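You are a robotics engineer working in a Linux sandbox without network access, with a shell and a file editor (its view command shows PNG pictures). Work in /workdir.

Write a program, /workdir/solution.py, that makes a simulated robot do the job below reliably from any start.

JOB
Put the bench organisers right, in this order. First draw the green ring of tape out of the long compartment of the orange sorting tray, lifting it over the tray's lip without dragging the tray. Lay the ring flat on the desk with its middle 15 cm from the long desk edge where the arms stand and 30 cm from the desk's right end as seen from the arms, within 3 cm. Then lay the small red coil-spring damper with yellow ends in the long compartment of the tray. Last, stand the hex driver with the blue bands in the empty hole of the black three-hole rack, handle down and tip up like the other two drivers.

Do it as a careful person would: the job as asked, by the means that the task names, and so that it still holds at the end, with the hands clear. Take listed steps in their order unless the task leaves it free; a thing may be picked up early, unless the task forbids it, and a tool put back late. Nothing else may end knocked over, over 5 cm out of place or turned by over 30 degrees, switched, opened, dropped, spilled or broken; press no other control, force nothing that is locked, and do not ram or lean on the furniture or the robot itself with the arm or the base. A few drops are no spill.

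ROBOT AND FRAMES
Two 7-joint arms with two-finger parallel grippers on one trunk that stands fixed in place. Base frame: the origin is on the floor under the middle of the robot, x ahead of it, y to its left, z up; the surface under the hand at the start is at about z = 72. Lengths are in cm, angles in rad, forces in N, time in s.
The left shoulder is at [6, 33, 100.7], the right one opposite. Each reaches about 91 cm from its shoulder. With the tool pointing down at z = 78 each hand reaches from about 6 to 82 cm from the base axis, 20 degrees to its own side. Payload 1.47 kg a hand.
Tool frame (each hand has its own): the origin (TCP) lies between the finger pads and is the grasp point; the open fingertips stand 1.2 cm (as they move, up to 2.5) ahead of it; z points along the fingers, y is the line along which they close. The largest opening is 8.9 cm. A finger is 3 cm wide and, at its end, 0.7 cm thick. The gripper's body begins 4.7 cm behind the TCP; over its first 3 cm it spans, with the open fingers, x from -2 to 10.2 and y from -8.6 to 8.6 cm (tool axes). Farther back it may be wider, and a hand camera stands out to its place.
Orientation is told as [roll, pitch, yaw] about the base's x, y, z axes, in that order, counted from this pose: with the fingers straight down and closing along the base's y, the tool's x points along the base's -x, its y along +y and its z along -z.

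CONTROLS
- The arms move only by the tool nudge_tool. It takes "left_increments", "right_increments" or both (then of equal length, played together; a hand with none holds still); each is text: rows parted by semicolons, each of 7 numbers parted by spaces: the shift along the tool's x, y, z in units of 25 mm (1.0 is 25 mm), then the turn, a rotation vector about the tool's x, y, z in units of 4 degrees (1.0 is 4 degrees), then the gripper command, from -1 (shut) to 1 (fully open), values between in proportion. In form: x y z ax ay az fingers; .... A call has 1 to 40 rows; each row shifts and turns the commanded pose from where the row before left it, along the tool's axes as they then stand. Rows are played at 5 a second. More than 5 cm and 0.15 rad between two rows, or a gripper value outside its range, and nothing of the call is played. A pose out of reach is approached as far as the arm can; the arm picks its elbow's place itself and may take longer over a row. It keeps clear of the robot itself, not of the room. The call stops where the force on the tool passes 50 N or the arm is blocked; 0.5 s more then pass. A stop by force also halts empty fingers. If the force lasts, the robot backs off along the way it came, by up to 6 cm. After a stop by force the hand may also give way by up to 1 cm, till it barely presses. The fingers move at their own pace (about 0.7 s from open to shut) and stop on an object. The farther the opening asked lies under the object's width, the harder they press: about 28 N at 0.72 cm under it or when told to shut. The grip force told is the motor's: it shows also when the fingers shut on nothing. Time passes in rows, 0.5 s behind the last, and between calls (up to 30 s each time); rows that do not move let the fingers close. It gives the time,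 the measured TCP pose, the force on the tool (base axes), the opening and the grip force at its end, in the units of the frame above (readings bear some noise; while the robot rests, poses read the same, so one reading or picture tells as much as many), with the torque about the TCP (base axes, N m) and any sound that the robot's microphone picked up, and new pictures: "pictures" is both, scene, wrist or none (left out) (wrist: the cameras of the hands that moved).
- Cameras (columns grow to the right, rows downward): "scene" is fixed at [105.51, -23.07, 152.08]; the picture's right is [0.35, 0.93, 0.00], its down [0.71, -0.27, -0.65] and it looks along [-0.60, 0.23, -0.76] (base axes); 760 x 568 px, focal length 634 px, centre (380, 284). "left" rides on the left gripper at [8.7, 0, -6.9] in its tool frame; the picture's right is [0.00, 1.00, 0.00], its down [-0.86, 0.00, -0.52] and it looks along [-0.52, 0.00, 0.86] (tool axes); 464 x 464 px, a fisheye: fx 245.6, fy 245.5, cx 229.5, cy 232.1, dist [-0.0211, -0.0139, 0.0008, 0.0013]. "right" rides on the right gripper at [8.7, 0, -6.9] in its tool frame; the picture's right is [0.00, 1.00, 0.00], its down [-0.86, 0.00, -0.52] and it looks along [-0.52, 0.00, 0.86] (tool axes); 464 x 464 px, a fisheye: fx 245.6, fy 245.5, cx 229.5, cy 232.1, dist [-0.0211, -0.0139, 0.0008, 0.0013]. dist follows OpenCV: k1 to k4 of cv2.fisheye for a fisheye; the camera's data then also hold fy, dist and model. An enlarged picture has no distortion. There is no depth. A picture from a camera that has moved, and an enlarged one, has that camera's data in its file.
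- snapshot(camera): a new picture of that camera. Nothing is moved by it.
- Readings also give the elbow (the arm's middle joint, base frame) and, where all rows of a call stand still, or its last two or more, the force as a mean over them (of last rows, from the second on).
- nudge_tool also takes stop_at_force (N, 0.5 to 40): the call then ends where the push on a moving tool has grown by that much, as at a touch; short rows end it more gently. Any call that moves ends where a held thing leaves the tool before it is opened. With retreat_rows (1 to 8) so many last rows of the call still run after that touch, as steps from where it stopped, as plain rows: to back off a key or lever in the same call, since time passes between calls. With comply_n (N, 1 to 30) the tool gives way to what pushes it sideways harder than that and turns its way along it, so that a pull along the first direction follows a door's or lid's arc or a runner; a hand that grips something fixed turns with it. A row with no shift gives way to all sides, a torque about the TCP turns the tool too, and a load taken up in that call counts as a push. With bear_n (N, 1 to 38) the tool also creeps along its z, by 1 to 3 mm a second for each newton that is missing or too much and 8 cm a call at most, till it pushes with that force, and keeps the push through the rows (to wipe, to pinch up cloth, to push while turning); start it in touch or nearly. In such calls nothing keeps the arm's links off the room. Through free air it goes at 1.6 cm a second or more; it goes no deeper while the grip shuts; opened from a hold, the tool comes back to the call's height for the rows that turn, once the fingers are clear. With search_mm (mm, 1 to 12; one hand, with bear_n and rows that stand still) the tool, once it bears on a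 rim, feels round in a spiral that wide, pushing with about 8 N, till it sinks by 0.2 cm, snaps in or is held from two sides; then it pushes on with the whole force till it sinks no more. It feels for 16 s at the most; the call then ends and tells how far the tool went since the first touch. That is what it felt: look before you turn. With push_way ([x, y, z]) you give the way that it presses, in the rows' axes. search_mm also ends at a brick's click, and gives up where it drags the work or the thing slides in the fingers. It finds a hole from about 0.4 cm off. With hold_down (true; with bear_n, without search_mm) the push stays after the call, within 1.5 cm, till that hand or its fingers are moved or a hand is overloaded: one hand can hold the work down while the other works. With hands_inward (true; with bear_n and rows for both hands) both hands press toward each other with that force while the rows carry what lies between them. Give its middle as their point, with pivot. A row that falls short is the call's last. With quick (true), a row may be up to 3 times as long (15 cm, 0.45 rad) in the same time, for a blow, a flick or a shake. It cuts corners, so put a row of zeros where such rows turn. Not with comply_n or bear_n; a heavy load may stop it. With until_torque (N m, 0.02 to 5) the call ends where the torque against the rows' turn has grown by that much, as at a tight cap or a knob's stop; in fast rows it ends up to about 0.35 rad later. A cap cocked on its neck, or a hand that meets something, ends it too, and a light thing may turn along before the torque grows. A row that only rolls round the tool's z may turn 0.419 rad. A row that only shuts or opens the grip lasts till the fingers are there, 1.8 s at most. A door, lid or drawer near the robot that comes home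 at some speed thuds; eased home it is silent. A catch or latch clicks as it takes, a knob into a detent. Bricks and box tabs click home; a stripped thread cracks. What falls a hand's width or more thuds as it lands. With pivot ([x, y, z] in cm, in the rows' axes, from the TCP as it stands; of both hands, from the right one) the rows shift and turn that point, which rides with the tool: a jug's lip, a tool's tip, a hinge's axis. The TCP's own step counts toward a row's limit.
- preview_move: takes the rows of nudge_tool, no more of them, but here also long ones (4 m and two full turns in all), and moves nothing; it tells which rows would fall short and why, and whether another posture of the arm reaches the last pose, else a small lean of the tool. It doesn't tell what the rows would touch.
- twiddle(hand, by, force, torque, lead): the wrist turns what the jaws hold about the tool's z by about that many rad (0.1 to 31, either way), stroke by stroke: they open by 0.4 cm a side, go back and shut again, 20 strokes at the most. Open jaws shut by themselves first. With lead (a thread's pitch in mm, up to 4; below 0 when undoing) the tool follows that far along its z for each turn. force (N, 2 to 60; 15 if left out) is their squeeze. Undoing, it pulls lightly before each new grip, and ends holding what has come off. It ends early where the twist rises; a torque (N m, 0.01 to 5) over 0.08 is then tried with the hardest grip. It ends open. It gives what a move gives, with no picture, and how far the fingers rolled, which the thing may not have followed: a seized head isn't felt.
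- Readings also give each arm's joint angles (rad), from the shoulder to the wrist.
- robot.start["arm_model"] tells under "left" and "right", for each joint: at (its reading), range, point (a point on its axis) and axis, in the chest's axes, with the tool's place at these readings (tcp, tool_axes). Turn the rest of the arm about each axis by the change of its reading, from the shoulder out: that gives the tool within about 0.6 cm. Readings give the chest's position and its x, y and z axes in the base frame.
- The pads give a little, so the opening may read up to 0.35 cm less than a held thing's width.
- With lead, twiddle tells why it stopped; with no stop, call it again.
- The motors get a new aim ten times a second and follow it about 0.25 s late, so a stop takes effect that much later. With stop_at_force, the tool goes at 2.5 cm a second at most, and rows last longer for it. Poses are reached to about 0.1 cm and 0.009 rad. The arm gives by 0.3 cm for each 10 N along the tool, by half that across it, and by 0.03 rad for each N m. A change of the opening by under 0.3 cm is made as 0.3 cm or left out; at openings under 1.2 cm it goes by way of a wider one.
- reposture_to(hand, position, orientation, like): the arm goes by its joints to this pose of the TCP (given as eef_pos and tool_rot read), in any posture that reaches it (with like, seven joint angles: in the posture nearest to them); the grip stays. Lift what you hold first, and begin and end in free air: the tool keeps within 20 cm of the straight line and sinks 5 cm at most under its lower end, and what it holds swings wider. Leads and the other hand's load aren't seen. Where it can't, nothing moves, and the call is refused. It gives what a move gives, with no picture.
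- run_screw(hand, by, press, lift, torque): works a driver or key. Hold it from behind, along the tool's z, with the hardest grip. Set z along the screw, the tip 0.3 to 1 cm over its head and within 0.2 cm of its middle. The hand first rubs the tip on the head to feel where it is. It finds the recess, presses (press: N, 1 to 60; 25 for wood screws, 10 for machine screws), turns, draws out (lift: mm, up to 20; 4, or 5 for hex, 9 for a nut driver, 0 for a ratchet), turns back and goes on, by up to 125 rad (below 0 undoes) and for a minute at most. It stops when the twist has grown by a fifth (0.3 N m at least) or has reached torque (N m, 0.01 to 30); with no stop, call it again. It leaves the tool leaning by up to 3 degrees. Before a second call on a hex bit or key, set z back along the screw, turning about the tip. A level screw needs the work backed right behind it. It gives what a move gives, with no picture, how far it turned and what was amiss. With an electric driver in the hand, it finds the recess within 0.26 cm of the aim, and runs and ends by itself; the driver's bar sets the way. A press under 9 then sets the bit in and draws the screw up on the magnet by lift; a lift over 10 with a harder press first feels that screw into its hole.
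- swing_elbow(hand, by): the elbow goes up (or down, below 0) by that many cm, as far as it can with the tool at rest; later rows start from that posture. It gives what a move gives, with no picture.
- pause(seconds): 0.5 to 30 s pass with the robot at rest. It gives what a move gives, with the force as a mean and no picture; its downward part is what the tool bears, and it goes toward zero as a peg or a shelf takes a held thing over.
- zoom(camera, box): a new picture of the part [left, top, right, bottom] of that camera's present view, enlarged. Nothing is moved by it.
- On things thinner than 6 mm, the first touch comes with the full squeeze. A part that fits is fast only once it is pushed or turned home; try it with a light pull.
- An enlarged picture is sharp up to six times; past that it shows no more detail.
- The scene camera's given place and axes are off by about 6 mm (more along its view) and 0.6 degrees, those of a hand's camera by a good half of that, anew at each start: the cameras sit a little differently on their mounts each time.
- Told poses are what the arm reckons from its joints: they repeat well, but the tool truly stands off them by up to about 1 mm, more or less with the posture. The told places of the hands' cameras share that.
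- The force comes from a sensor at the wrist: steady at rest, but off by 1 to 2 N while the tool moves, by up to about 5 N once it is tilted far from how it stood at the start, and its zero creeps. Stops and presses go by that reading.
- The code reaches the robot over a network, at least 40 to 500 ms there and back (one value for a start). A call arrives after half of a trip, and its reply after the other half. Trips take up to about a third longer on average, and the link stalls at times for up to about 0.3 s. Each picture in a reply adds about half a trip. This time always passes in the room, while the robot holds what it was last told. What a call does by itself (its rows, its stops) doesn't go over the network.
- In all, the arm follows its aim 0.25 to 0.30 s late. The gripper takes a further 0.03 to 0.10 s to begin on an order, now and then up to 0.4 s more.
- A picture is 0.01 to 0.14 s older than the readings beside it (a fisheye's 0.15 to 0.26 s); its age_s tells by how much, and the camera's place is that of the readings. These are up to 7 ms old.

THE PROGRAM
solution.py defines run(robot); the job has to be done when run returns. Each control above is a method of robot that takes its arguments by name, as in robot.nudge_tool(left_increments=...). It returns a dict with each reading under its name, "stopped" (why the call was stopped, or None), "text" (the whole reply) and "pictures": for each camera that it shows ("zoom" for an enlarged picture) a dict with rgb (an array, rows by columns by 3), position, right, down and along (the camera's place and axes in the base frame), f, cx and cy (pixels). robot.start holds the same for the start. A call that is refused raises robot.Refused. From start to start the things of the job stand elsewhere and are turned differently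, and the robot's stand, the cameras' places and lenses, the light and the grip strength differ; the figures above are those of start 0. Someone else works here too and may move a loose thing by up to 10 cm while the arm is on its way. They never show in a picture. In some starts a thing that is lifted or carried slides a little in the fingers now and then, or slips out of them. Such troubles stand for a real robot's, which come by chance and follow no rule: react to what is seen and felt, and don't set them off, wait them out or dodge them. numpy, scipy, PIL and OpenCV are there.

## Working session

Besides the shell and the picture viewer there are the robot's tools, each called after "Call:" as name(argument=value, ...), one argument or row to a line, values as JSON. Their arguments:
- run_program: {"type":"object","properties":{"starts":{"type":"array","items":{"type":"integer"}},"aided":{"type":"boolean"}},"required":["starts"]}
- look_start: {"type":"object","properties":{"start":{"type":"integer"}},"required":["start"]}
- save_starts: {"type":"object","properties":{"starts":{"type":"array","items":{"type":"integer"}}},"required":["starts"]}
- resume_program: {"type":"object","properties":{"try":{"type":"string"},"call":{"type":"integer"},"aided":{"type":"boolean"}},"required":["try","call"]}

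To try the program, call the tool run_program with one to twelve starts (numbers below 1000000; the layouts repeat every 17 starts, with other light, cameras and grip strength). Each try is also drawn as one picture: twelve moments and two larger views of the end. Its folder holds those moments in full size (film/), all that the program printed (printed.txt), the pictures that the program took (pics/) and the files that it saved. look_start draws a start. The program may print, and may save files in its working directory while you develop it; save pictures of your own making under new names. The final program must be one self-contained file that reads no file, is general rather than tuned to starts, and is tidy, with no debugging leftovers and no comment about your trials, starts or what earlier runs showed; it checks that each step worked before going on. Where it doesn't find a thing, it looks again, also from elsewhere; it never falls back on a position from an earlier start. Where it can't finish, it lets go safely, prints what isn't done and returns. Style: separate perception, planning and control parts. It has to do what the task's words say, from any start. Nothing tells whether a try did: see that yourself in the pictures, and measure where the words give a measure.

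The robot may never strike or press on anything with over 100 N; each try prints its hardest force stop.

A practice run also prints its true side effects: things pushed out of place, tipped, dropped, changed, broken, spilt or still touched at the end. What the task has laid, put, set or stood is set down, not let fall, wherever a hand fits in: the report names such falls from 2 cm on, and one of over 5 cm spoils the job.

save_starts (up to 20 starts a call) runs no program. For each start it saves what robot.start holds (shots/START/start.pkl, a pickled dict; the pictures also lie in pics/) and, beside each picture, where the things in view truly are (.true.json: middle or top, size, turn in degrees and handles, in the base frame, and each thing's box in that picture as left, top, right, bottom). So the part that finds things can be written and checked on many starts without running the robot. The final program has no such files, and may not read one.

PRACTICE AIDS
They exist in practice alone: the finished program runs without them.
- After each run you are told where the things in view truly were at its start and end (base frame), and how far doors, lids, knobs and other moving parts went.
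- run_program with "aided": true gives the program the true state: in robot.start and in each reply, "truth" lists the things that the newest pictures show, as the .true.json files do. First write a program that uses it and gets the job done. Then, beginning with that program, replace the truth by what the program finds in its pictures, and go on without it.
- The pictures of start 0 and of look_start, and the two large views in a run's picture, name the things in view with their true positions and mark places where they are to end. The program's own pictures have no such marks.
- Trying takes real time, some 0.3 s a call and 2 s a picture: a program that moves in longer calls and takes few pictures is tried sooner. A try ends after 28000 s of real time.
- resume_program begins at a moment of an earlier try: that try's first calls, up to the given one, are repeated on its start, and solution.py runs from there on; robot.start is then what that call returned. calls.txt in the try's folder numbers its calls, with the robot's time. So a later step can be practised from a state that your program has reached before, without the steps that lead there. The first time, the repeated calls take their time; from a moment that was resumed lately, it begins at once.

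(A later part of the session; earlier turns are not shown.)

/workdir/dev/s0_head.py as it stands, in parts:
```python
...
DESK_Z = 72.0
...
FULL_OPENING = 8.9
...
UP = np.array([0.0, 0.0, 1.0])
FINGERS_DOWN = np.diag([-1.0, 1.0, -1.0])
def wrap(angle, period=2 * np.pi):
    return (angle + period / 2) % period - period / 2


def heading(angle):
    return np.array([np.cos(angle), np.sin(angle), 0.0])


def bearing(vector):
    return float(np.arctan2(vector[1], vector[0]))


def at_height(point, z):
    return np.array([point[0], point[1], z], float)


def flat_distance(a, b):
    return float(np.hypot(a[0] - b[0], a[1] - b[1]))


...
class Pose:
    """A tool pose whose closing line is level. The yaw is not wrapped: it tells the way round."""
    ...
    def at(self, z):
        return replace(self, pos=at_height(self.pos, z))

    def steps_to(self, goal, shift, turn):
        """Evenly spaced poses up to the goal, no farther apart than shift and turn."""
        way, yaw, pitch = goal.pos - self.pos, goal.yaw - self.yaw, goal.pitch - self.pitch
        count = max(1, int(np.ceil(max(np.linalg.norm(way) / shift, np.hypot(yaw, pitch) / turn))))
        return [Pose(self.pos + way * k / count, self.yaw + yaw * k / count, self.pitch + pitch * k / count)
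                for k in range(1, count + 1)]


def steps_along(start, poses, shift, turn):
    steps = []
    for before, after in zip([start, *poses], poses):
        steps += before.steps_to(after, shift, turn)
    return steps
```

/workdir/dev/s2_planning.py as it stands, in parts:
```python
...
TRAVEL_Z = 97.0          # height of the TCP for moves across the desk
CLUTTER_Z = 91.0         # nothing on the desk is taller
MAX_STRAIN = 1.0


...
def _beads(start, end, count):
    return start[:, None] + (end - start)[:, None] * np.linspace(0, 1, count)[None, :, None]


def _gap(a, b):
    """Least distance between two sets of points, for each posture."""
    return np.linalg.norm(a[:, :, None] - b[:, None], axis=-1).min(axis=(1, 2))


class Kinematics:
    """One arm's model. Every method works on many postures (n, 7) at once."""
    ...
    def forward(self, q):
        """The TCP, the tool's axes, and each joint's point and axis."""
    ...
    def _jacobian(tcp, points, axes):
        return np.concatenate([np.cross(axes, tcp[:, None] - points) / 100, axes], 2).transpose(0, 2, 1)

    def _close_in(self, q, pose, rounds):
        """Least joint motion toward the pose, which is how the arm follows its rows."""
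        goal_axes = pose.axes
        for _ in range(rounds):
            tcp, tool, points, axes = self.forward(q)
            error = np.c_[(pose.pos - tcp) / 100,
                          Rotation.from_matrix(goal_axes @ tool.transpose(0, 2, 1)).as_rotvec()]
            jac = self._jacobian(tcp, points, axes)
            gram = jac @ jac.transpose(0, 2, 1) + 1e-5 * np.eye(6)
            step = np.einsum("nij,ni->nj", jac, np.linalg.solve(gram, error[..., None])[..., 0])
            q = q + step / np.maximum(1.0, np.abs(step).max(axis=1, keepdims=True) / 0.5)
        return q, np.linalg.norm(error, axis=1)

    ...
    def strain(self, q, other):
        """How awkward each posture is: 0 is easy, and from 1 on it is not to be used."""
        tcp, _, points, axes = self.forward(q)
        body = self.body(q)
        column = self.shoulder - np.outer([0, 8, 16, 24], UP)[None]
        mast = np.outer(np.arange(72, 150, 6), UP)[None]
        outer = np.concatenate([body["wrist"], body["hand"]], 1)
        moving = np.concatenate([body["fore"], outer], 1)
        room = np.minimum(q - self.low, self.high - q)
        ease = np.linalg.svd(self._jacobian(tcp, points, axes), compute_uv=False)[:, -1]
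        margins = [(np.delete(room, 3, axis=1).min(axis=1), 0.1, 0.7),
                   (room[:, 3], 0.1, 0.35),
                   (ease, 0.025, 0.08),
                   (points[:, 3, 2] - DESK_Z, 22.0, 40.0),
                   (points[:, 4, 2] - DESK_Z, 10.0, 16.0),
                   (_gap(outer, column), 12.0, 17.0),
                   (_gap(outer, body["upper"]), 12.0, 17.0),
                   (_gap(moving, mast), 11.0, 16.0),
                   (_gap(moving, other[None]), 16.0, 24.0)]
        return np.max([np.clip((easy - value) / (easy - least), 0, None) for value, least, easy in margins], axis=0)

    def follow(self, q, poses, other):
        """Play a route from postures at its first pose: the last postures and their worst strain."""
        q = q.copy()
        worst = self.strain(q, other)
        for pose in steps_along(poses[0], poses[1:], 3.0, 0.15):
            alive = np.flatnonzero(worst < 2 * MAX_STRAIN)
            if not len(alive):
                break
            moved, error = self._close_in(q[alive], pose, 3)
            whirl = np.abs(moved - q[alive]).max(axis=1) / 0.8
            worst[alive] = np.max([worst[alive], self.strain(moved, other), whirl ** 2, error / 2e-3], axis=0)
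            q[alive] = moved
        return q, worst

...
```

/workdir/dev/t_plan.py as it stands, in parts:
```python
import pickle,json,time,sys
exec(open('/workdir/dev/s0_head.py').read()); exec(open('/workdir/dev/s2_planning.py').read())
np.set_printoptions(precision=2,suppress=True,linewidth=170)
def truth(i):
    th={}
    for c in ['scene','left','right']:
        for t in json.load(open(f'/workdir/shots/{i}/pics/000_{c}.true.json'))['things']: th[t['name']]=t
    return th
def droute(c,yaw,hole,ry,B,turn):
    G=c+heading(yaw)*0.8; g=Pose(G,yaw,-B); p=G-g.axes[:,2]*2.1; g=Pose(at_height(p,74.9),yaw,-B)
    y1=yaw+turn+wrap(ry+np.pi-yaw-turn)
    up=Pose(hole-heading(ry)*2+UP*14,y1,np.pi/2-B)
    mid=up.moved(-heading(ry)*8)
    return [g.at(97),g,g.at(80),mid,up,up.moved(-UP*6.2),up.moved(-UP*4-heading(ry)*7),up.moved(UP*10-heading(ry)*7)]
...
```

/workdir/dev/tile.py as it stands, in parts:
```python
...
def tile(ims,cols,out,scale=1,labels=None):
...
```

```bash
cd /workdir; python3 - <<'E'
s=open('dev/s2_planning.py').read()
head=s[:s.index("    def follow(self, q, poses, other):")]
head=head.replace("(points[:, 3, 2] - DESK_Z, 22.0, 40.0)","(points[:, 3, 2] - DESK_Z, 24.0, 36.0)").replace("(points[:, 4, 2] - DESK_Z, 10.0, 16.0)","(points[:, 4, 2] - DESK_Z, 8.0, 14.0)")
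head=head.replace("MAX_STRAIN = 1.0\n","BEAM = 120               # postures kept at each step of a search\n").replace("_close_in","close_in")
head+='''    def elbow_swung(self, q, pose, amount):
        """The postures after the joints have moved by this much with the tool at rest."""
        tcp, _, points, axes = self.forward(q)
        idle = np.linalg.svd(self._jacobian(tcp, points, axes))[2][:, -1]
        return self.close_in(q + amount * idle, pose, 3)

    def swing_is_clear(self, start, ends, other):
        """Whether straight moves of the joints, to each of the ends, keep high and clear of the robot."""
        count = 16
        q = _beads(np.tile(start, (len(ends), 1)), ends, count).reshape(-1, 7)
        tcp, body = self.forward(q)[0], self.body(q)
        outer = np.concatenate([body["wrist"], body["hand"]], 1)
        moving = np.concatenate([body["fore"], outer], 1)
        line = np.repeat(_beads(tcp[::count], tcp[count - 1::count], count), count, axis=0)
        clear = ((moving[..., 2].min(axis=1) > CLUTTER_Z + 5.0) & (tcp[:, 2] > CLUTTER_Z + 3.0)
                 & (_gap(tcp[:, None], line) < 16.0) & (_gap(moving, other[None]) > 16.0)
                 & (_gap(moving, MAST) > 12.0) & (_gap(outer, body["upper"]) > 12.0))
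        return clear.reshape(-1, count).all(axis=1)


@dataclass(eq=False)
class Plan:
    """Steps of (pose, posture): with a posture the arm goes by its joints, without one by rows."""
    steps: list
    cost: float


def plan_route(model, joints, other, start, legs, swing_first):
    """Beam search for easy postures along a route; None if there are none.

    Each leg is (pose, free). On a free leg the arm may swing its elbow; on the others it only follows rows.
    With swing_first the arm first goes to the start by its joints, else it is there already.
    """
    q, cost, trail = joints[None], np.zeros(1), []
    if swing_first:
        q = model.postures(start)
        q = q[model.strain(q, other) < 1] if len(q) else q
        q = q[model.swing_is_clear(joints, q, other)] if len(q) else q
        if not len(q):
            return None
        cost = 0.05 * np.linalg.norm(q - joints, axis=1) + model.strain(q, other) ** 3
        trail.append((start, q, np.zeros(len(q), int), np.ones(len(q), bool)))
    allowed = max(1.0, model.strain(q, other).min() + 0.05)
    for goal, free in legs:
        for pose in start.steps_to(goal, 5.0, 0.25):
            moved, error = model.close_in(q, pose, 4)
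            options = [(moved, error)]
            if free:
                options += [model.elbow_swung(moved, pose, amount) for amount in (-0.35, 0.35)]
            parent = np.tile(np.arange(len(q)), len(options))
            by_joints = np.arange(len(parent)) >= len(q)
            moved, error = (np.concatenate(part) for part in zip(*options))
            strain = model.strain(moved, other)
            whirl = np.abs(moved - q[parent]).max(axis=1)
            total = cost[parent] + 0.3 * strain ** 3 + 0.1 * whirl ** 2 + 0.04 * by_joints
            order = np.argsort(total)
            order = order[((strain < allowed) & (error < 2e-3) & (whirl < 0.8))[order]]
            if not len(order):
                return None
            unlike = np.unique(np.round(moved[order] / 0.2), axis=0, return_index=True)[1]
            keep = order[np.sort(unlike)[:BEAM]]
            q, cost = moved[keep], total[keep]
            trail.append((pose, q, parent[keep], by_joints[keep]))
        start = goal
    steps, k = [], int(np.argmin(cost))
    for pose, postures, parent, by_joints in reversed(trail):
        steps.append((pose, postures[k] if by_joints[k] else None))
        k = parent[k]
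    return Plan(steps[::-1], float(cost.min()))


'''
head=head.replace("        mast = np.outer(np.arange(72, 150, 6), UP)[None]\n","").replace("_gap(moving, mast)","_gap(moving, MAST)")
head=head.replace("BEAM = 120 ","MAST = np.outer(np.arange(72.0, 150.0, 6.0), UP)[None]     # the pole between the shoulders\nBEAM = 120 ")
open('dev/s2_planning.py','w').write(head)
E
cat > dev/t_plan2.py <<'E'
from t_plan import *
for i in [0,1,3,4,7,10,13,14]:
    s=pickle.load(open(f'/workdir/shots/{i}/start.pkl','rb')); T=truth(i)
    k=Kinematics(s['arm_model']['right'],np.array(s['chest position']),s['chest axes'])
    other=np.array([[6,33,100.],[6,33,80]])
    d=T['blue banded hex driver']; hole=np.array(T['left rack hole']['top']); ry=np.radians(d['yaw']+90)
    q=k.close_in(np.array([s['right_joint angles']]),Pose(np.array([40,-30,106.]),0),10)[0][0]
    for turn in [-np.pi,np.pi]:
        r=droute(np.array(d['centre']),ry,hole,ry,np.radians(15),turn); t=time.time()
        pl=plan_route(k,q,other,r[0],list(zip(r[1:7],[0,0,1,1,0,0])),True)
        print(i,turn>0,pl and (round(pl.cost,2),len(pl.steps),''.join('.J'[p is not None] for _,p in pl.steps),pl.steps[0][1],[p for _,p in pl.steps if p is not None][-1]),round(time.time()-t,1))
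E
cd dev; python3 t_plan2.py
```

```text
0 False (0.72, 29, 'J............................', array([ 1.19, -1.15, -0.72,  2.7 , -0.86,  1.33, -2.2 ]), array([ 1.19, -1.15, -0.72,  2.7 , -0.86,  1.33, -2.2 ])) 0.2
0 True (1.87, 29, 'J...............J..JJ........', array([-0.74, -1.18,  0.76,  2.71,  0.81,  1.27,  2.67]), array([-1.63, -1.06,  1.87,  2.74,  0.02, -0.65,  1.22])) 0.2
1 False (1.4, 29, 'J.......................J....', array([ 1.47, -1.13, -0.78,  2.65, -0.93,  1.39, -1.98]), array([ 2.42, -1.16, -2.12,  2.28,  0.12, -1.31, -0.93])) 0.2
1 True None 0.2
3 False (1.43, 29, 'J.....................J......', array([-1.47,  1.04,  2.31,  2.58, -0.95,  1.37, -1.84]), array([-0.26,  0.82,  0.62,  2.5 ,  0.28, -1.49, -0.41])) 0.2
3 True None 0.1
4 False None 0.2
4 True None 0.2
7 False None 0.2
7 True None 0.2
10 False None 0.1
10 True None 0.1
13 False None 0.1
13 True None 0.1
14 False (0.44, 29, 'J.......JJJJJ................', array([-0.11,  0.02,  0.95,  2.03, -0.31,  1.13, -1.37]), array([-0.97,  1.22,  1.55,  2.32, -1.33,  1.06,  0.01])) 0.3
14 True None 0.2
```

```bash
cd /workdir; cat > dev/t_plan3.py <<'E'
from t_plan import *
import types
for i in [4,7,10,13]:
    s=pickle.load(open(f'/workdir/shots/{i}/start.pkl','rb')); T=truth(i)
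    k=Kinematics(s['arm_model']['right'],np.array(s['chest position']),s['chest axes'])
    other=np.array([[6,33,100.],[6,33,80]])
    d=T['blue banded hex driver']; hole=np.array(T['left rack hole']['top']); ry=np.radians(d['yaw']+90)
    q=k.close_in(np.array([s['right_joint angles']]),Pose(np.array([40,-30,106.]),0),10)[0][0]
    for free in [False,True]:
      if free: k.swing_is_clear=lambda a,b,c: np.ones(len(b),bool)
      for turn in [-np.pi,np.pi]:
        r=droute(np.array(d['centre']),ry,hole,ry,np.radians(15),turn)
        out=[]
        for n in range(2,8):
            pl=plan_route(k,q,other,r[0],list(zip(r[1:n],[0,0,1,1,0,0])),True)
            out.append(pl and round(pl.cost,2))
        print(i,free,turn>0,out,pl and (pl.steps[0][1],[p for _,p in pl.steps if p is not None][-1]))
E
cd dev; python3 t_plan3.py
```

```text
4 False False [0.47, 0.76, None, None, None, None] None
4 False True [0.47, 0.76, None, None, None, None] None
4 True False [0.47, 0.53, 1.27, 1.46, 1.66, 1.92] (array([ 2.25,  0.82, -2.32,  2.44, -2.45, -1.12, -0.42]), array([ 1.05,  1.1 , -1.  ,  2.5 ,  0.08, -1.25,  0.9 ]))
4 True True [0.47, 0.53, 2.23, 2.37, 2.48, 2.7] (array([-0.93,  1.05,  2.24,  2.53,  2.13, -1.52,  1.76]), array([ 1.22,  1.17, -1.04,  2.76,  0.15, -1.4 ,  1.03]))
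7 False False [0.22, 0.26, None, None, None, None] None
7 False True [0.22, 0.26, None, None, None, None] None
7 True False [0.22, 0.26, 0.96, 1.03, 1.14, 1.2] (array([ 2.36,  0.75, -2.2 ,  2.34, -2.5 , -1.09, -0.16]), array([ 1.28,  1.21, -1.09,  2.51,  0.14, -1.11,  1.06]))
7 True True [0.22, 0.26, 1.32, 1.38, 1.48, 1.54] (array([-0.9 ,  0.76,  2.17,  2.4 ,  2.24, -1.31,  1.69]), array([ 1.39,  1.09, -0.99,  2.76,  0.28, -1.23,  0.96]))
10 False False [None, None, None, None, None, None] None
10 False True [None, None, None, None, None, None] None
10 True False [1.04, 1.17, 1.82, 1.92, 2.02, 2.18] (array([ 1.64,  1.03, -2.38,  2.58, -2.27, -1.35, -1.16]), array([-1.34,  1.24,  1.08,  2.77, -0.17, -1.33, -1.13]))
10 True True [1.04, 1.17, 2.18, 2.35, 2.52, 2.67] (array([-1.47,  1.08,  2.37,  2.59,  2.22, -1.43,  1.32]), array([-1.18,  1.24,  1.11,  2.51, -0.08, -1.2 , -1.09]))
13 False False [None, None, None, None, None, None] None
13 False True [None, None, None, None, None, None] None
13 True False [0.5, 0.56, 1.29, 1.52, 1.77, 2.13] (array([ 2.15,  0.8 , -2.42,  2.5 , -2.47, -1.12, -0.62]), array([-1.13,  1.36,  1.17,  2.62, -0.03, -1.41, -1.22]))
13 True True [0.5, 0.56, 2.03, 2.27, 2.64, 3.13] (array([-1.25,  1.01,  2.33,  2.57,  2.21, -1.43,  1.52]), array([ 1.07,  1.3 , -1.1 ,  2.73,  0.05, -1.55,  1.13]))
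```

```bash
cd /workdir; python3 - <<'E'
s=open('dev/s2_planning.py').read()
s=s.replace("        line = np.repeat(_beads(tcp[::count], tcp[count - 1::count], count), count, axis=0)\n","")
s=s.replace("& (_gap(tcp[:, None], line) < 16.0) & (_gap(moving, other[None]) > 16.0)","& (_gap(moving, other[None]) > 16.0)")
open('dev/s2_planning.py','w').write(s)
E
cat > dev/s1a_camera.py <<'E'
# ======================================================================================
# Perception: cameras and pictures
# ======================================================================================

@dataclass(frozen=True, eq=False)
class Camera:
    position: np.ndarray
    axes: np.ndarray          # columns: the picture's right, its down, and the line of sight
    focal: np.ndarray
    centre: np.ndarray
    size: tuple               # columns, rows
    fisheye: object           # the fisheye's coefficients, or None

    @classmethod
    def of(cls, picture):
        axes = np.column_stack([picture[key] for key in ("right", "down", "along")])
        return cls(np.array(picture["position"], float), Rotation.from_matrix(axes).as_matrix(),
                   np.array([picture["f"], picture.get("fy", picture["f"])], float),
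                   np.array([picture["cx"], picture["cy"]], float), picture["rgb"].shape[1::-1],
                   np.array(picture["dist"], float) if picture.get("model") == "fisheye" else None)

    def project(self, points):
        """Pixels of points (..., 3); what lies behind the camera lands far outside the picture."""
        local = (np.asarray(points, float) - self.position) @ self.axes
        depth = np.maximum(local[..., 2:], 1e-3)
        plane = local[..., :2] / depth
        if self.fisheye is not None:
            radius = np.linalg.norm(plane, axis=-1, keepdims=True) + 1e-9
            angle = np.arctan(radius)
            plane = plane / radius * angle * np.polyval([*self.fisheye[::-1], 1.0], angle ** 2)
        return np.where(local[..., 2:] > 1e-3, np.clip(plane * self.focal + self.centre, -1e4, 1e4), -1e4)

    def rays(self, pixels):
        plane = (np.asarray(pixels, float) - self.centre) / self.focal
        if self.fisheye is not None:
            radius = np.linalg.norm(plane, axis=-1, keepdims=True) + 1e-9
            angle = radius
            for _ in range(6):
                angle = radius / np.polyval([*self.fisheye[::-1], 1.0], angle ** 2)
            plane = plane / radius * np.tan(np.minimum(angle, 1.5))
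        rays = np.concatenate([plane, np.ones_like(plane[..., :1])], axis=-1) @ self.axes.T
        return rays / np.linalg.norm(rays, axis=-1, keepdims=True)

    def on_plane(self, pixels, z):
        rays = self.rays(pixels)
        return self.position + rays * (z - self.position[2]) / np.minimum(rays[..., 2:], -1e-3)

    def box_around(self, point, radius):
        """The part of the picture that shows a ball, for a zoom; None if it is out of view."""
        pixel = self.project(point)
        if np.any(pixel < 0) or np.any(pixel > self.size):
            return None
        span = radius * self.focal[0] / np.linalg.norm(point - self.position) / min(self.size)
        half = np.clip(span, 1 / 12, 0.35) * np.array(self.size)
        middle = np.clip(pixel, half, self.size - half)
        return [int(round(v)) for v in (*(middle - half), *(middle + half))]


E
cat > dev/s3_control.py <<'E'
# ======================================================================================
# Control
# ======================================================================================

class Setback(Exception):
    """A step did not go as planned; it may be tried again."""


class Station:
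    """The robot, its newest readings, its two arms and its fixed camera."""

    def __init__(self, robot):
        self.robot = robot
        self.readings = dict(robot.start)
        self.scene = Camera.of(robot.start["pictures"]["scene"])
        self.arms = {side: Arm(self, side) for side in ("left", "right")}

    def call(self, control, **arguments):
        try:
            reply = getattr(self.robot, control)(**arguments)
        except self.robot.Refused as refusal:
            raise Setback(f"{control} was refused: {refusal}") from refusal
        self.readings.update(reply)
        return reply

    def snapshot(self, name):
        return View(self.call("snapshot", camera=name)["pictures"][name])

    def zoom(self, name, box):
        return View(self.call("zoom", camera=name, box=box)["pictures"]["zoom"])


class Arm:
    def __init__(self, station, side):
        start = station.robot.start
        self.station, self.side = station, side
        self.model = Kinematics(start["arm_model"][side], np.array(start["chest position"]), start["chest axes"])
        self.aimed_yaw = 0.0
        self.aimed_opening = FULL_OPENING
        camera = Camera.of(start["pictures"][side])
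        self.mount = replace(camera, position=(camera.position - self.pose.pos) @ self.axes,
                             axes=self.axes.T @ camera.axes)

    # ---- readings

    def _read(self, name):
        return np.array(self.station.readings[f"{self.side}_{name}"], float)

    @property
    def other(self):
        return self.station.arms["left" if self.side == "right" else "right"]

    @property
    def joints(self):
        return self._read("joint angles")

    @property
    def opening(self):
        return float(self._read("width"))

    @property
    def axes(self):
        return Rotation.from_euler("xyz", self._read("tool_rot")).as_matrix() @ FINGERS_DOWN

    @property
    def pose(self):
        axes = self.axes
        yaw = self.aimed_yaw + wrap(bearing(axes[:, 1]) - np.pi / 2 - self.aimed_yaw)
        return Pose(self._read("eef_pos"), yaw, float(np.arctan2(axes[2, 0], -axes[2, 2])))

    @property
    def camera(self):
        return replace(self.mount, position=self.pose.pos + self.axes @ self.mount.position,
                       axes=self.axes @ self.mount.axes)

    @property
    def outline(self):
        return np.concatenate([part[0] for part in self.model.body(self.joints[None]).values()])

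    # ---- moves

    def _play(self, steps, **options):
        """Send the poses as rows; returns why the arm was stopped, or None."""
        fingers = 2 * self.aimed_opening / FULL_OPENING - 1
        pos, axes, rows = self.pose.pos, self.axes, []
        for step in steps:
            shift = axes.T @ (step.pos - pos) / 2.5
            turn = Rotation.from_matrix(axes.T @ step.axes).as_rotvec(degrees=True) / 4
            rows.append(" ".join(f"{value:.5f}" for value in (*shift, *turn, fingers)))
            pos, axes = step.pos, step.axes
        for first in range(0, len(rows), 40):
            self.aimed_yaw = steps[first:first + 40][-1].yaw
            increments = {f"{self.side}_increments": ";".join(rows[first:first + 40])}
            stopped = self.station.call("nudge_tool", **increments, **options)["stopped"]
            if stopped:
                return stopped
        return None

    def _check_arrival(self, goal, stopped):
        if stopped:
            raise Setback(f"the {self.side} arm was stopped: {stopped}")
        off = Rotation.from_matrix(self.axes.T @ goal.axes).magnitude()
        if np.linalg.norm(self.pose.pos - goal.pos) > 0.5 or off > 0.05:
            raise Setback(f"the {self.side} arm fell short of its goal")

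    def move(self, *poses, pace=3.0):
        """Go along straight lines through the poses, pace cm to a row."""
        steps = steps_along(self.pose, poses, pace, min(0.13, 0.06 * pace))
        self._check_arrival(poses[-1], self._play(steps))

    def feel(self, goal, force=3.5, pace=0.2):
        """Go slowly toward the goal until something is touched; tells whether it was."""
        stopped = self._play(self.pose.steps_to(goal, pace, 0.03), stop_at_force=force)
        if stopped and "force" in stopped:
            return True
        self._check_arrival(goal, stopped)
        return False

    def swing(self, goal, posture):
        """Go by the joints to a posture, in stretches short enough to keep to the planned way."""
        start = self.joints
        count = int(np.ceil(np.abs(posture - start).max() / 1.0))
        for k in range(1, count + 1):
            joints = start + (posture - start) * k / count
            tcp, tool = (part[0] for part in self.model.forward(joints[None])[:2])
            if k == count:
                tcp, tool = goal.pos, goal.axes
            angles = Rotation.from_matrix(tool @ FINGERS_DOWN).as_euler("xyz")
            stopped = self.station.call("reposture_to", hand=self.side, position=tcp.tolist(),
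                                        orientation=angles.tolist(), like=joints.tolist())["stopped"]
            if stopped:
                raise Setback(f"the {self.side} arm was stopped: {stopped}")
        self.aimed_yaw = goal.yaw
        self._check_arrival(goal, None)

    def run(self, steps, pace=3.0):
        """Play the steps of a plan."""
        waiting = []
        for pose, posture in steps:
            if posture is None:
                waiting.append(pose)
                continue
            if waiting:
                self.move(*waiting, pace=pace)
                waiting = []
            self.swing(pose, posture)
        if waiting:
            self.move(*waiting, pace=pace)

    def set_fingers(self, opening):
        self.aimed_opening = opening
        self._play([self.pose])

    def plan(self, legs, start=None):
        """A plan for the legs: from where the arm is, or with a swing to the start first."""
        return plan_route(self.model, self.joints, self.other.outline, start or self.pose, legs, start is not None)

    # ---- its camera

    def snapshot(self):
        return self.station.snapshot(self.side)

    def look(self, point, radius):
        box = self.camera.box_around(point, radius)
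        return self.station.zoom(self.side, box) if box else self.snapshot()


E
python3 - <<'E'
s=open('/workdir/dev/s2_planning.py').read()
s=s.replace('''    steps: list
    cost: float
''','''    steps: list
    cost: float

    def up_to(self, goal):
        return self.steps[:1 + next(k for k, (pose, _) in enumerate(self.steps) if pose is goal)]
''')
open('/workdir/dev/s2_planning.py','w').write(s)
s=open('/workdir/dev/s0_head.py').read()
s=s.replace("for k in range(1, count + 1)]","for k in range(1, count)] + [goal]")
open('/workdir/dev/s0_head.py','w').write(s)
E
cat > dev/aided_job.py <<'E'
import pickle
class View:
    def __init__(s,p): s.p=p
T={}; SH=[]; TAG=['']
def tc(n): t=T[n]; return np.array(t.get('centre',t.get('top')),float),np.radians(t['yaw'])
_call=Station.call
def call(st,control,**a):
    r=_call(st,control,**a); note(st,r)
    h=a.get('hand') or ('left' if 'left_increments' in a else 'right' if 'right_increments' in a else None)
    if h: print(control[:3],h[0],np.round(r[h+'_eef_pos'],1),np.round(r[h+'_joint angles'],1),r[h+'_width'],r['t'],(r['stopped'] or '')[:150])
    return r
Station.call=call
REL={}
def note(st,r):
    for t in r.get('truth',[]):
        n=t['name']
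        if n=='sorting tray' and 'top' in t: n='comp'
        o=T.get(n); T[n]=t
        c=lambda t:np.array(t.get('centre',t.get('top')))
        if not o or 'moves' in t: continue
        held=[a for a in st.arms.values() if np.linalg.norm(a.pose.pos-c(t))<5 and a.aimed_opening<a.opening-0.5]
        if held and any(k in n for k in ['tape','damper','blue']):
            a=held[0]; rel=a.axes.T@(c(t)-a.pose.pos)
            if n not in REL or np.abs(REL[n]-rel).max()>0.2: print('  *held',n,np.round(rel,2),t.get('yaw'),t.get('tilt'),a.opening,r.get('t')); REL[n]=rel
        elif np.abs(c(o)-c(t)).max()>0.25: print('  *moved',n,c(o),o.get('yaw'),'->',c(t),t.get('yaw'),t.get('tilt'),TAG[0],r.get('t'))
    for c,p in r.get('pictures',{}).items():
        SH.append(dict(cam=c,pic=p,truth=dict(T),tag=TAG[0],tools={h:(a.pose.pos,a.axes,a.opening) for h,a in st.arms.items()}))
def goto(arm,pose):
    if arm.pose.pos[2]<TRAVEL_Z-1: arm.move(arm.pose.at(TRAVEL_Z))
    arm.run(arm.plan([],pose).steps)
def park(arm): goto(arm,Pose(np.array([32,55 if arm.side=='left' else -55,104.]),0.8 if arm.side=='left' else -0.8))
def best(opts):
    o=[(a.plan(l,s),a,s,l) for a,s,l in opts]; o=[x for x in o if x[0]]
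    print('  plans',[(x[1].side,round(x[0].cost,2)) for x in o])
    if not o: raise Setback('no plan')
    return min(o,key=lambda x:x[0].cost)
def simple(st,name,sides,yaw0,goal,gyaw,zg,w0,w1,w2,zp):
    for k in range(4):
      try:
        c,yaw=tc(name); yaw=yaw0 if yaw0 is not None else yaw
        opts=[]
        for side in sides:
            for y in [yaw,yaw+np.pi]:
                g=Pose(at_height(c,zg),y); e=Pose(at_height(goal,zp),y+(wrap(gyaw-y,np.pi) if gyaw is not None else 0))
                opts.append((st.arms[side],g.at(TRAVEL_Z),[(g,0),(g.at(79),0),(e.at(79),1),(e,0),(e.at(TRAVEL_Z),0)]))
        pl,a,s,l=best(opts); park(a.other); a.set_fingers(FULL_OPENING)
        goto(a,s) if a.pose.pos[2]<TRAVEL_Z-1 else None
        a.run(a.plan(l,s).up_to(s)); TAG[0]=name+' high'; a.look(c,10)
        if flat_distance(tc(name)[0],c)>0.5: continue
        g=l[0][0]; a.aimed_opening=w0; a.move(g.at(82)); TAG[0]=name+' low'; a.snapshot()
        if flat_distance(tc(name)[0],c)>0.5: a.move(s); continue
        a.move(g.moved(UP*2.3)); a.feel(g); a.set_fingers(w1); TAG[0]=name+' grasp'; a.snapshot()
        a.move(g.at(79),pace=1); e=l[3][0]; a.run(a.plan([(e.at(79),1),(e,0)]).steps[:-1],pace=2); TAG[0]=name+' carried'; a.snapshot()
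        a.move(e.moved(UP*1),pace=1)
        a.feel(e.moved(-UP*1)); a.set_fingers(w2); a.move(e.at(TRAVEL_Z)); TAG[0]=name+' done'; a.look(goal,10)
        return
      except Setback as x:
        print('  SETBACK',x); TAG[0]=name+' setback'; a.set_fingers(w0); a.move(a.pose.at(TRAVEL_Z)); a.snapshot(); st.snapshot('scene')
def run(robot):
  st=Station(robot); note(st,robot.start); L,R=st.arms['left'],st.arms['right']
  try:
    TAG[0]='survey'
    for a,y in [(L,30),(R,-30)]:
        goto(a,Pose(np.array([40,y,108.]),0.5*np.sign(y))); a.snapshot()
    park(L); park(R); st.snapshot('scene')
    dyaw=tc('desk front')[1]+np.pi/2
    goal=tc('desk front')[0]+heading(dyaw)*1-heading(dyaw+np.pi/2)*48
    simple(st,'insulating tape',['right','left'],dyaw,goal,None,74.85,8.0,5,8,74.5)
    simple(st,'spare damper',['left'],None,tc('comp')[0],tc('comp')[1],74.7,4,0,2.6,75.0)
    park(L); a=R; hole,ry=tc('left rack hole'); ry+=np.pi/2; TAG[0]='rack'
    a.set_fingers(8.9)
    for y in [ry-np.pi/2,ry+np.pi/2]:
        goto(a,Pose(at_height(hole+heading(y)*8.7,TRAVEL_Z),y)); a.look(hole+UP*4.6-heading(ry+np.pi/2)*3,8)
    B=np.radians(15); name='blue banded hex driver'
    for k in range(4):
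      try:
        c,yaw=tc(name); yaw+=np.pi/2
        g=Pose(c+heading(yaw)*0.8,yaw,-B); g=g.moved(-g.axes[:,2]*2.1).at(74.85); end=g.axes.T@(c+heading(yaw)*8.4-g.pos)
        opts=[]
        d=wrap(ry+np.pi-yaw)
        for turn in [d,d-np.copysign(2*np.pi,d)]:
            e=Pose(hole,yaw+turn,np.pi/2-B); e=e.moved(-e.axes@end); up=e.moved(UP*6); mid=up.moved(-heading(ry)*9)
            opts.append((a,g.at(TRAVEL_Z),[(g.at(84),1),(g,0),(g.at(80),0),(mid,1),(up,1),(e,0),(e.moved(-e.axes[:,2]*6),0)]))
        pl,a,s,l=best(opts); a.run(pl.up_to(s)); TAG[0]='driver high'; a.look(c,12)
        if flat_distance(tc(name)[0],c)>0.5: continue
        a.aimed_opening=4; a.run(pl.up_to(l[0][0])[1:]); TAG[0]='driver low'; a.snapshot()
        if flat_distance(tc(name)[0],c)>0.5: a.move(s); continue
        a.move(g.moved(UP*1.8)); a.feel(g.moved(-UP*0.5)); a.set_fingers(0); TAG[0]='driver grasp'; a.snapshot(); st.zoom('right',[130,40,330,380])
        a.move(g.at(80),pace=1); mid,up,e,out=[x[0] for x in l[3:]]
        pl=a.plan(l[3:]); a.run(pl.up_to(mid),pace=2); TAG[0]='driver mid'; a.snapshot();st.zoom('right',[130,40,330,380])
        a.run(a.plan(l[4:]).up_to(up),pace=1.5); a.move(up); TAG[0]='driver over'; a.snapshot();
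        b=st.scene.box_around(hole+UP*9,13)
        if b: st.zoom('scene',b)
        print('  over',tc(name)[0]-hole,T[name]['tilt'])
        a.feel(e.moved(-UP*1),pace=.3); print('  depth',a.pose.pos-e.pos); a.snapshot()
        if a.pose.pos[2]>e.pos[2]+2: raise Setback('rim')
        a.set_fingers(2.4); a.move(a.pose.moved(-e.axes[:,2]*6),pace=1); TAG[0]='driver done'; a.snapshot(); a.move(a.pose.at(100)); break
      except Setback as x:
        print('  SETBACK',x); TAG[0]='driver setback'; a.snapshot(); st.snapshot('scene'); break
  finally:
    pickle.dump(SH,open('shots.pkl','wb'))
E
cat dev/s0_head.py dev/s1a_camera.py dev/s2_planning.py dev/s3_control.py dev/aided_job.py > solution.py; cd dev; python3 t_plan2.py | cut -c1-80
```

```text
0 False (0.72, 29, 'J............................', array([ 1.19, -1.15, -0.72, 
0 True (1.87, 29, 'J...............J..JJ........', array([-0.74, -1.18,  0.76,  
1 False (1.4, 29, 'J.......................J....', array([ 1.47, -1.13, -0.78,  
1 True (1.8, 29, 'J..........JJJJ....JJJJJ.....', array([-1.38,  0.5 ,  2.2 ,  2
3 False (0.97, 29, 'J.........JJ.........JJJ.....', array([-1.05, -0.71,  1.11, 
3 True (1.18, 29, 'J..........JJJJJ....JJJJ.....', array([-1.06,  0.47,  2.03,  
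4 False (2.02, 29, 'J...........J........JJJJ....', array([-0.84, -0.77,  0.81, 
4 True None 0.2
7 False (1.21, 29, 'J..........JJ........JJJJ....', array([-0.88, -0.86,  0.95, 
7 True (3.31, 29, 'J.......JJ...JJJJ..J..JJ.....', array([ 0.65, -0.26,  0.09,  
10 False None 0.2
10 True (3.53, 29, 'J.......JJJJ.........JJJJ....', array([ 1.79, -1.2 , -0.79, 
13 False None 0.2
13 True (3.73, 29, 'J.........JJ..........JJJ....', array([ 1.84, -0.97, -0.8 , 
14 False (0.44, 29, 'J.......JJJJJ................', array([-0.11,  0.02,  0.95,
14 True None 0.2
```

Call:
run_program(
  starts=[10],
  aided=true,
)

```text
start 10: the program crashed; ended at 49 s after 31 calls; force stops 0; side effects: none; picture: runs/004_start10/film.png
truly, at the start (base frame, cm): insulating tape middle [38.7, 0.0, 73.3], turned -90.0 degrees; desk front top [32.0, 28.0, 72.0], turned -90.0 degrees; spare damper middle [23.6, 32.3, 72.7], turned -74.0 degrees; sorting tray top [38.7, 0.0, 72.4], turned -90.0 degrees; blue banded hex driver middle [30.4, -32.0, 72.8], turned -90.0 degrees; left rack hole top [63.0, -38.8, 72.4], turned -90.0 degrees; charger start button middle [64.2, 8.1, 76.2], slid to -0.0 (shut 0.0, open 0.2); charger mode dial middle [64.2, 11.4, 77.0], turned to 35.0 degrees (shut -35.0, open 35.0); cell checker middle [53.0, 1.0, 73.2], turned -98.0 degrees; cleaning toothbrush middle [48.5, -30.0, 72.8], turned -87.0 degrees; measuring cup middle [62.5, -7.5, 75.0], turned -90.0 degrees; dusting brush middle [53.0, -30.0, 72.8], turned -82.0 degrees; battery charger middle [67.0, 13.0, 74.6], turned -90.0 degrees; sponge middle [53.0, -11.0, 73.6]; bottle cap middle [62.5, -29.0, 82.7], turned -90.0 degrees; balance board middle [58.5, 17.5, 72.8], turned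 -90.0 degrees
truly, at the end (base frame, cm): insulating tape middle [33.1, -19.9, 72.9], turned -90.0 degrees; desk front top [32.0, 28.0, 72.0], turned -90.0 degrees; spare damper middle [23.6, 32.3, 72.7], turned -74.0 degrees; sorting tray top [38.7, 0.0, 72.4], turned -90.0 degrees; blue banded hex driver middle [30.4, -32.0, 72.8], turned -90.0 degrees; left rack hole top [63.0, -38.8, 72.4], turned -90.0 degrees; silver banded hex driver middle [63.0, -45.2, 80.8], turned -90.0 degrees; charger mode dial middle [64.2, 11.4, 77.0], turned to 35.0 degrees (shut -35.0, open 35.0); red banded hex driver middle [63.0, -42.0, 80.8], turned -90.0 degrees; charger start button middle [64.2, 8.1, 76.2], slid to -0.0 (shut 0.0, open 0.2); cleaning toothbrush middle [48.5, -30.0, 72.8], turned -87.0 degrees; driver rack middle [63.0, -42.0, 74.5], turned -90.0 degrees; dusting brush middle [53.0, -30.0, 72.8], turned -82.0 degrees
truly, parts that move: charger start button slides from 0 (shut) to 2 (open) mm: -0 at the start, -0 to -0 on the way, -0 at the end; charger mode dial turns from -35 (shut) to 35 (open) degrees: 35 at the start, 35 to 35 on the way, 35 at the end
~~~~~~^^^^^^^^^^^^^^^
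  File "solution.py", line 457, in swing
    stopped = self.station.call("reposture_to", hand=self.side, position=tcp.tolist(),
              ~~~~~~~~~~~~~~~~~^^^^^^^^^^^^^^^^^^^^^^^^^^^^^^^^^^^^^^^^^^^^^^^^^^^^^^^
                                orientation=angles.tolist(), like=joints.tolist())["stopped"]
                                ^^^^^^^^^^^^^^^^^^^^^^^^^^^^^^^^^^^^^^^^^^^^^^^^^^
  File "solution.py", line 503, in call
    r=_call(st,control,**a); note(st,r)
  File "solution.py", line 350, in call
    raise Setback(f"{control} was refused: {refusal}") from refusal
<run_path>.Setback: reposture_to was refused: it found no way there; nothing moved

During handling of the above exception, another exception occurred:

Traceback (most recent call last):
  File "solution.py", line 348, in call
    reply = getattr(self.robot, control)(**arguments)
Refused: row 1 steps farther than a row can; nothing moved

The above exception was the direct cause of the following exception:

Traceback (most recent call last):
  File "solution.py", line 564, in run
    simple(st,'spare damper',['left'],None,tc('comp')[0],tc('comp')[1],74.7,4,0,2.6,75.0)
    ~~~~~~^^^^^^^^^^^^^^^^^^^^^^^^^^^^^^^^^^^^^^^^^^^^^^^^^^^^^^^^^^^^^^^^^^^^^^^^^^^^^^^
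  File "solution.py", line 553, in simple
    print('  SETBACK',x); TAG[0]=name+' setback'; a.set_fingers(w0); a.move(a.pose.at(TRAVEL_Z)); a.snapshot(); st.snapshot('scene')
                                                  ~~~~~~~~~~~~~^^^^
  File "solution.py", line 480, in set_fingers
    self._play([self.pose])
    ~~~~~~~~~~^^^^^^^^^^^^^
  File "solution.py", line 422, in _play
    stopped = self.station.call("nudge_tool", **increments, **options)["stopped"]
              ~~~~~~~~~~~~~~~~~^^^^^^^^^^^^^^^^^^^^^^^^^^^^^^^^^^^^^^^
  File "solution.py", line 503, in call
    r=_call(st,control,**a); note(st,r)
  File "solution.py", line 350, in call
    raise Setback(f"{control} was refused: {refusal}") from refusal
<run_path>.Setback: nudge_tool was refused: row 1 steps farther than a row can; nothing moved
```

```bash
cd /workdir; cut -c1-200 runs/004_start10/printed.txt | head -36; cat runs/004_start10/calls.txt | tr '\n' ';'; cat dev/t_plan3.py > /dev/null; cd dev; python3 t_plan3.py | cut -c1-70 | grep -v "^[0-9]* False"
```

```text
rep l [ 40.   29.9 108. ] [ 0.4 -0.5 -0.3  2.2 -0.1  1.5 -2.4] 8.88 2.8 
  *moved wheel nut [51.6 24.3 72.7] -90.0 -> [51.6 22.6 72.7] -70.0 0 survey 4.8
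  *moved wheel nut [51.6 22.6 72.7] -70.0 -> [53.4 24.3 72.7] -50.0 0 survey 4.8
  *moved wheel nut [53.4 24.3 72.7] -50.0 -> [53.4 22.6 72.7] -30.0 0 survey 4.8
rep r [ 40. -30. 108.] [ 1.2 -0.8 -0.8  2.1 -0.5  1.6 -2. ] 8.88 4.8 
  *moved wheel nut [53.4 22.6 72.7] -30.0 -> [51.6 24.3 72.7] -90.0 0 survey None
  *moved wheel nut [51.6 24.3 72.7] -90.0 -> [51.6 22.6 72.7] -70.0 0 survey None
  *moved wheel nut [51.6 22.6 72.7] -70.0 -> [53.4 24.3 72.7] -50.0 0 survey None
  *moved wheel nut [53.4 24.3 72.7] -50.0 -> [53.4 22.6 72.7] -30.0 0 survey None
rep l [ 32.   55.  103.9] [ 0.6 -0.9 -0.9  2.2 -0.6  1.6 -2.4] 8.88 7.0 
rep r [ 32.1 -55.  104. ] [ 0.8 -1.1 -0.9  2.2 -0.8  1.7 -2.3] 8.88 9.5 
  plans [('right', 0.23), ('right', 0.21), ('left', 0.09), ('left', 0.2)]
rep r [ 32. -55. 104.] [ 0.8 -1.1 -0.9  2.2 -0.8  1.7 -2.3] 8.88 12.6 
nud l [ 32.1  55.  104. ] [ 0.6 -0.9 -0.9  2.2 -0.6  1.6 -2.4] 8.88 14.4 
  *moved ball bearing [31.  -4.3 72.6] -90.0 -> [33.  -2.8 72.6] -90.0 0 survey 16.8
  *moved rod end [33.1  3.5 72.6] -100.0 -> [32.5  2.1 72.6] -15.0 0 survey 16.8
  *moved ball bearing [33.  -2.8 72.6] -90.0 -> [31.  -4.3 72.6] -90.0 0 survey 16.8
  *moved ball bearing [31.  -4.3 72.6] -90.0 -> [30.  -2.  72.6] -90.0 0 survey 16.8
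  *moved rod end [32.5  2.1 72.6] -15.0 -> [30.2  4.  72.6] -70.0 0 survey 16.8
rep l [38.7 -0.1 97. ] [ 0.9 -0.  -0.1  2.  -0.   1.1 -2.3] 8.88 16.8 
  *moved ball bearing [30.  -2.  72.6] -90.0 -> [33.  -2.8 72.6] -90.0 0 insulating tape high None
  *moved rod end [30.2  4.  72.6] -70.0 -> [33.1  3.5 72.6] -100.0 0 insulating tape high None
  *moved rod end [33.1  3.5 72.6] -100.0 -> [32.5  2.1 72.6] -15.0 0 insulating tape high None
  *moved ball bearing [33.  -2.8 72.6] -90.0 -> [31.  -4.3 72.6] -90.0 0 insulating tape high None
  *moved ball bearing [31.  -4.3 72.6] -90.0 -> [30.  -2.  72.6] -90.0 0 insulating tape high None
  *moved rod end [32.5  2.1 72.6] -15.0 -> [30.2  4.  72.6] -70.0 0 insulating tape high None
  *moved ball bearing [30.  -2.  72.6] -90.0 -> [33.  -2.8 72.6] -90.0 0 insulating tape high 19.2
  *moved rod end [30.2  4.  72.6] -70.0 -> [33.1  3.5 72.6] -100.0 0 insulating tape high 19.2
  *moved rod end [33.1  3.5 72.6] -100.0 -> [32.5  2.1 72.6] -15.0 0 insulating tape high 19.2
  *moved ball bearing [33.  -2.8 72.6] -90.0 -> [31.  -4.3 72.6] -90.0 0 insulating tape high 19.2
  *moved ball bearing [31.  -4.3 72.6] -90.0 -> [30.  -2.  72.6] -90.0 0 insulating tape high 19.2
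  *moved rod end [32.5  2.1 72.6] -15.0 -> [30.2  4.  72.6] -70.0 0 insulating tape high 19.2
nud l [38.7 -0.  82. ] [ 0.9  0.2 -0.1  2.2  0.   0.7 -2.4] 7.99 19.2 
  *moved ball bearing [30.  -2.  72.6] -90.0 -> [33.  -2.8 72.6] -90.0 0 insulating tape low None
  *moved rod end [30.2  4.  72.6] -70.0 -> [33.1  3.5 72.6] -100.0 0 insulating tape low None
  *moved rod end [33.1  3.5 72.6] -100.0 -> [32.5  2.1 72.6] -15.0 0 insulating tape low None
1 2.8 s reposture_to;2 3.1 s snapshot;3 4.8 s reposture_to;4 5.1 s snapshot;5 7.0 s reposture_to;6 9.5 s reposture_to;7 9.7 s snapshot;8 12.6 s reposture_to;9 14.4 s nudge_tool;10 16.8 s reposture_to;11 17.1 s zoom;12 19.2 s nudge_tool;13 19.5 s snapshot;14 20.8 s nudge_tool;15 24.0 s nudge_tool;16 25.6 s nudge_tool;17 25.9 s snapshot;18 27.8 s nudge_tool;19 31.8 s nudge_tool;20 32.1 s snapshot;21 33.9 s nudge_tool;22 36.4 s nudge_tool;23 38.0 s nudge_tool;24 40.4 s nudge_tool;25 40.7 s zoom;26 42.2 s reposture_to;27 43.8 s nudge_tool;28 45.9 s reposture_to;29 48.0 s reposture_to;4 True False [0.47, 0.53, 1.27, 1.46, 1.66, 1.92] (array([ 2.25,  0.82
4 True True [0.47, 0.53, 2.23, 2.37, 2.48, 2.7] (array([-0.93,  1.05, 
7 True False [0.22, 0.26, 0.96, 1.03, 1.14, 1.2] (array([ 2.36,  0.75,
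7 True True [0.22, 0.26, 1.32, 1.38, 1.48, 1.54] (array([-0.9 ,  0.76,
10 True False [1.04, 1.17, 1.82, 1.92, 2.02, 2.18] (array([ 1.64,  1.0
10 True True [1.04, 1.17, 2.18, 2.35, 2.52, 2.67] (array([-1.47,  1.08
13 True False [0.5, 0.56, 1.29, 1.52, 1.77, 2.13] (array([ 2.15,  0.8 
13 True True [0.5, 0.56, 2.03, 2.27, 2.64, 3.13] (array([-1.25,  1.01,
```

```bash
cd /workdir; grep -v "moved ball\|moved rod\|moved wheel" runs/004_start10/printed.txt | cut -c1-200 | sed -n 9,32p; python3 - <<'E'
s=open('/workdir/dev/aided_job.py').read()
s=s.replace("if not o or 'moves' in t: continue","if not o or 'moves' in t or n in ('wheel nut','ball bearing','rod end'): continue")
open('/workdir/dev/aided_job.py','w').write(s)
E
```

```text
nud l [38.7 -0.  82. ] [ 0.9  0.2 -0.1  2.2  0.   0.7 -2.4] 7.99 19.2 
nud l [38.7  0.  77.1] [ 0.8  0.3 -0.1  2.3  0.   0.6 -2.4] 7.99 20.8 
nud l [38.7 -0.  74.9] [ 0.8  0.4 -0.   2.3  0.   0.5 -2.4] 7.99 24.0 
  *held insulating tape [-0.    0.    1.56] -90.0 0 6.2 25.6
nud l [38.7  0.  74.9] [ 0.8  0.4 -0.   2.3  0.   0.5 -2.4] 6.2 25.6 
nud l [38.7  0.  79. ] [ 0.8  0.3 -0.   2.3  0.   0.6 -2.4] 6.2 27.8 
nud l [ 33.  -20.   78.9] [ 1.1  0.6  0.   1.7 -0.   0.8 -2. ] 6.2 31.8 
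nud l [ 33.  -20.   75.5] [ 1.1  0.7  0.   1.7 -0.   0.8 -2. ] 6.2 33.9 
nud l [ 33.1 -20.   74.5] [ 1.1  0.7  0.   1.7 -0.   0.7 -2. ] 6.2 36.4 stopped in row 9 (left hand): the force on the tool changed by as much as was asked; the commanded pose now lies on the row's li
nud l [ 33.1 -19.9  74.5] [ 1.1  0.7  0.   1.7 -0.   0.7 -2. ] 7.99 38.0 
nud l [ 33.1 -20.   97. ] [ 1.1  0.4  0.   1.5 -0.   1.3 -2. ] 7.99 40.4 
  plans [('left', 0.96), ('left', 1.0)]
rep r [ 32. -55. 104.] [ 0.8 -1.1 -0.9  2.2 -0.8  1.7 -2.3] 8.88 42.2 
nud l [ 33. -20.  97.] [ 1.1  0.4  0.   1.5 -0.   1.3 -2. ] 8.88 43.8 
rep l [ 62.5   0.6 120.5] [ 0.4  0.   0.2  1.8 -0.9  0.4 -2.1] 8.88 45.9 
rep l [ 53.3  13.6 118.1] [-0.4 -0.4  0.4  2.2 -1.8 -0.5 -2.1] 8.88 48.0 
  SETBACK reposture_to was refused: it found no way there; nothing moved
Traceback (most recent call last):
  File "solution.py", line 348, in call
    reply = getattr(self.robot, control)(**arguments)
```

```bash
cd /workdir; cat > dev/probe3.py <<'E'
import pickle
class View:
    def __init__(s,p): s.p=p
def run(robot):
    st=Station(robot); out=[]; rng=np.random.default_rng(int(abs(robot.start['left_eef_pos'][0]*100)))
    for a in st.arms.values():
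        a.run(a.plan([],Pose(np.array([40,55 if a.side=='left' else -55,104.]),0.8 if a.side=='left' else -0.8)).steps)
    for a in st.arms.values():
      n=0
      while n<70:
        m=a.model; az=rng.uniform(-0.9,0.9); r=rng.uniform(14,29)
        p=Pose(at_height(m.shoulder+heading(az)*r,rng.uniform(78,98)),rng.uniform(-3.14,3.14),rng.choice([0,0,-0.26]))
        if p.pos[0]<20: continue
        Q=m.postures(p,60)
        if not len(Q): continue
        room=np.minimum(Q-m.low,m.high-Q); B=m.body(Q)
        Q=Q[(room.min(1)>0.08)&(B['fore'][:,0,2]>96)&(_gap(B['fore'],MAST)>13)]
        if not len(Q): continue
        q=Q[np.argmin(np.linalg.norm(Q-a.joints,axis=1)+rng.uniform(0,3,len(Q)))]
        o=Pose(at_height(p.pos+heading(az)*(38-r),100),p.yaw,p.pitch); q0=q[None]
        for s in p.steps_to(o,2,1): q0,e=m.close_in(q0,s,4)
        if e[0]>1e-3 or m.strain(q0,a.other.outline)[0]>1 or not m.swing_is_clear(a.joints,q0,a.other.outline)[0]: continue
        try: a.swing(o,q0[0])
        except Setback as x: print('swing',x); continue
        w=rng.choice([4,8.9]); a.aimed_opening=w
        st.call('nudge_tool',**{a.side+'_increments':'0 0 0 0 0 0 %f'%(2*w/8.9-1)})
        n+=1
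        try:
            r_=st.call('reposture_to',hand=a.side,position=p.pos.tolist(),orientation=Rotation.from_matrix(p.axes@FINGERS_DOWN).as_euler('xyz').tolist(),like=q.tolist())
            out.append((a.side,q,w,'ok' if not r_['stopped'] else r_['stopped'],a.joints))
            st.call('reposture_to',hand=a.side,position=o.pos.tolist(),orientation=Rotation.from_matrix(o.axes@FINGERS_DOWN).as_euler('xyz').tolist(),like=q0[0].tolist())
        except Setback as x:
            if len(out)==0 or out[-1][1] is not q: out.append((a.side,q,w,str(x),a.joints))
            else: print('back',x); break
        pickle.dump(out,open('out.pkl','wb'))
      try: a.run(a.plan([],Pose(np.array([40,55 if a.side=='left' else -55,104.]),0.8 if a.side=='left' else -0.8)).steps)
      except Exception as x: print(x)
E
cat dev/s0_head.py dev/s1a_camera.py dev/s2_planning.py dev/s3_control.py dev/probe3.py > solution.py
```

```text
(no output)
```

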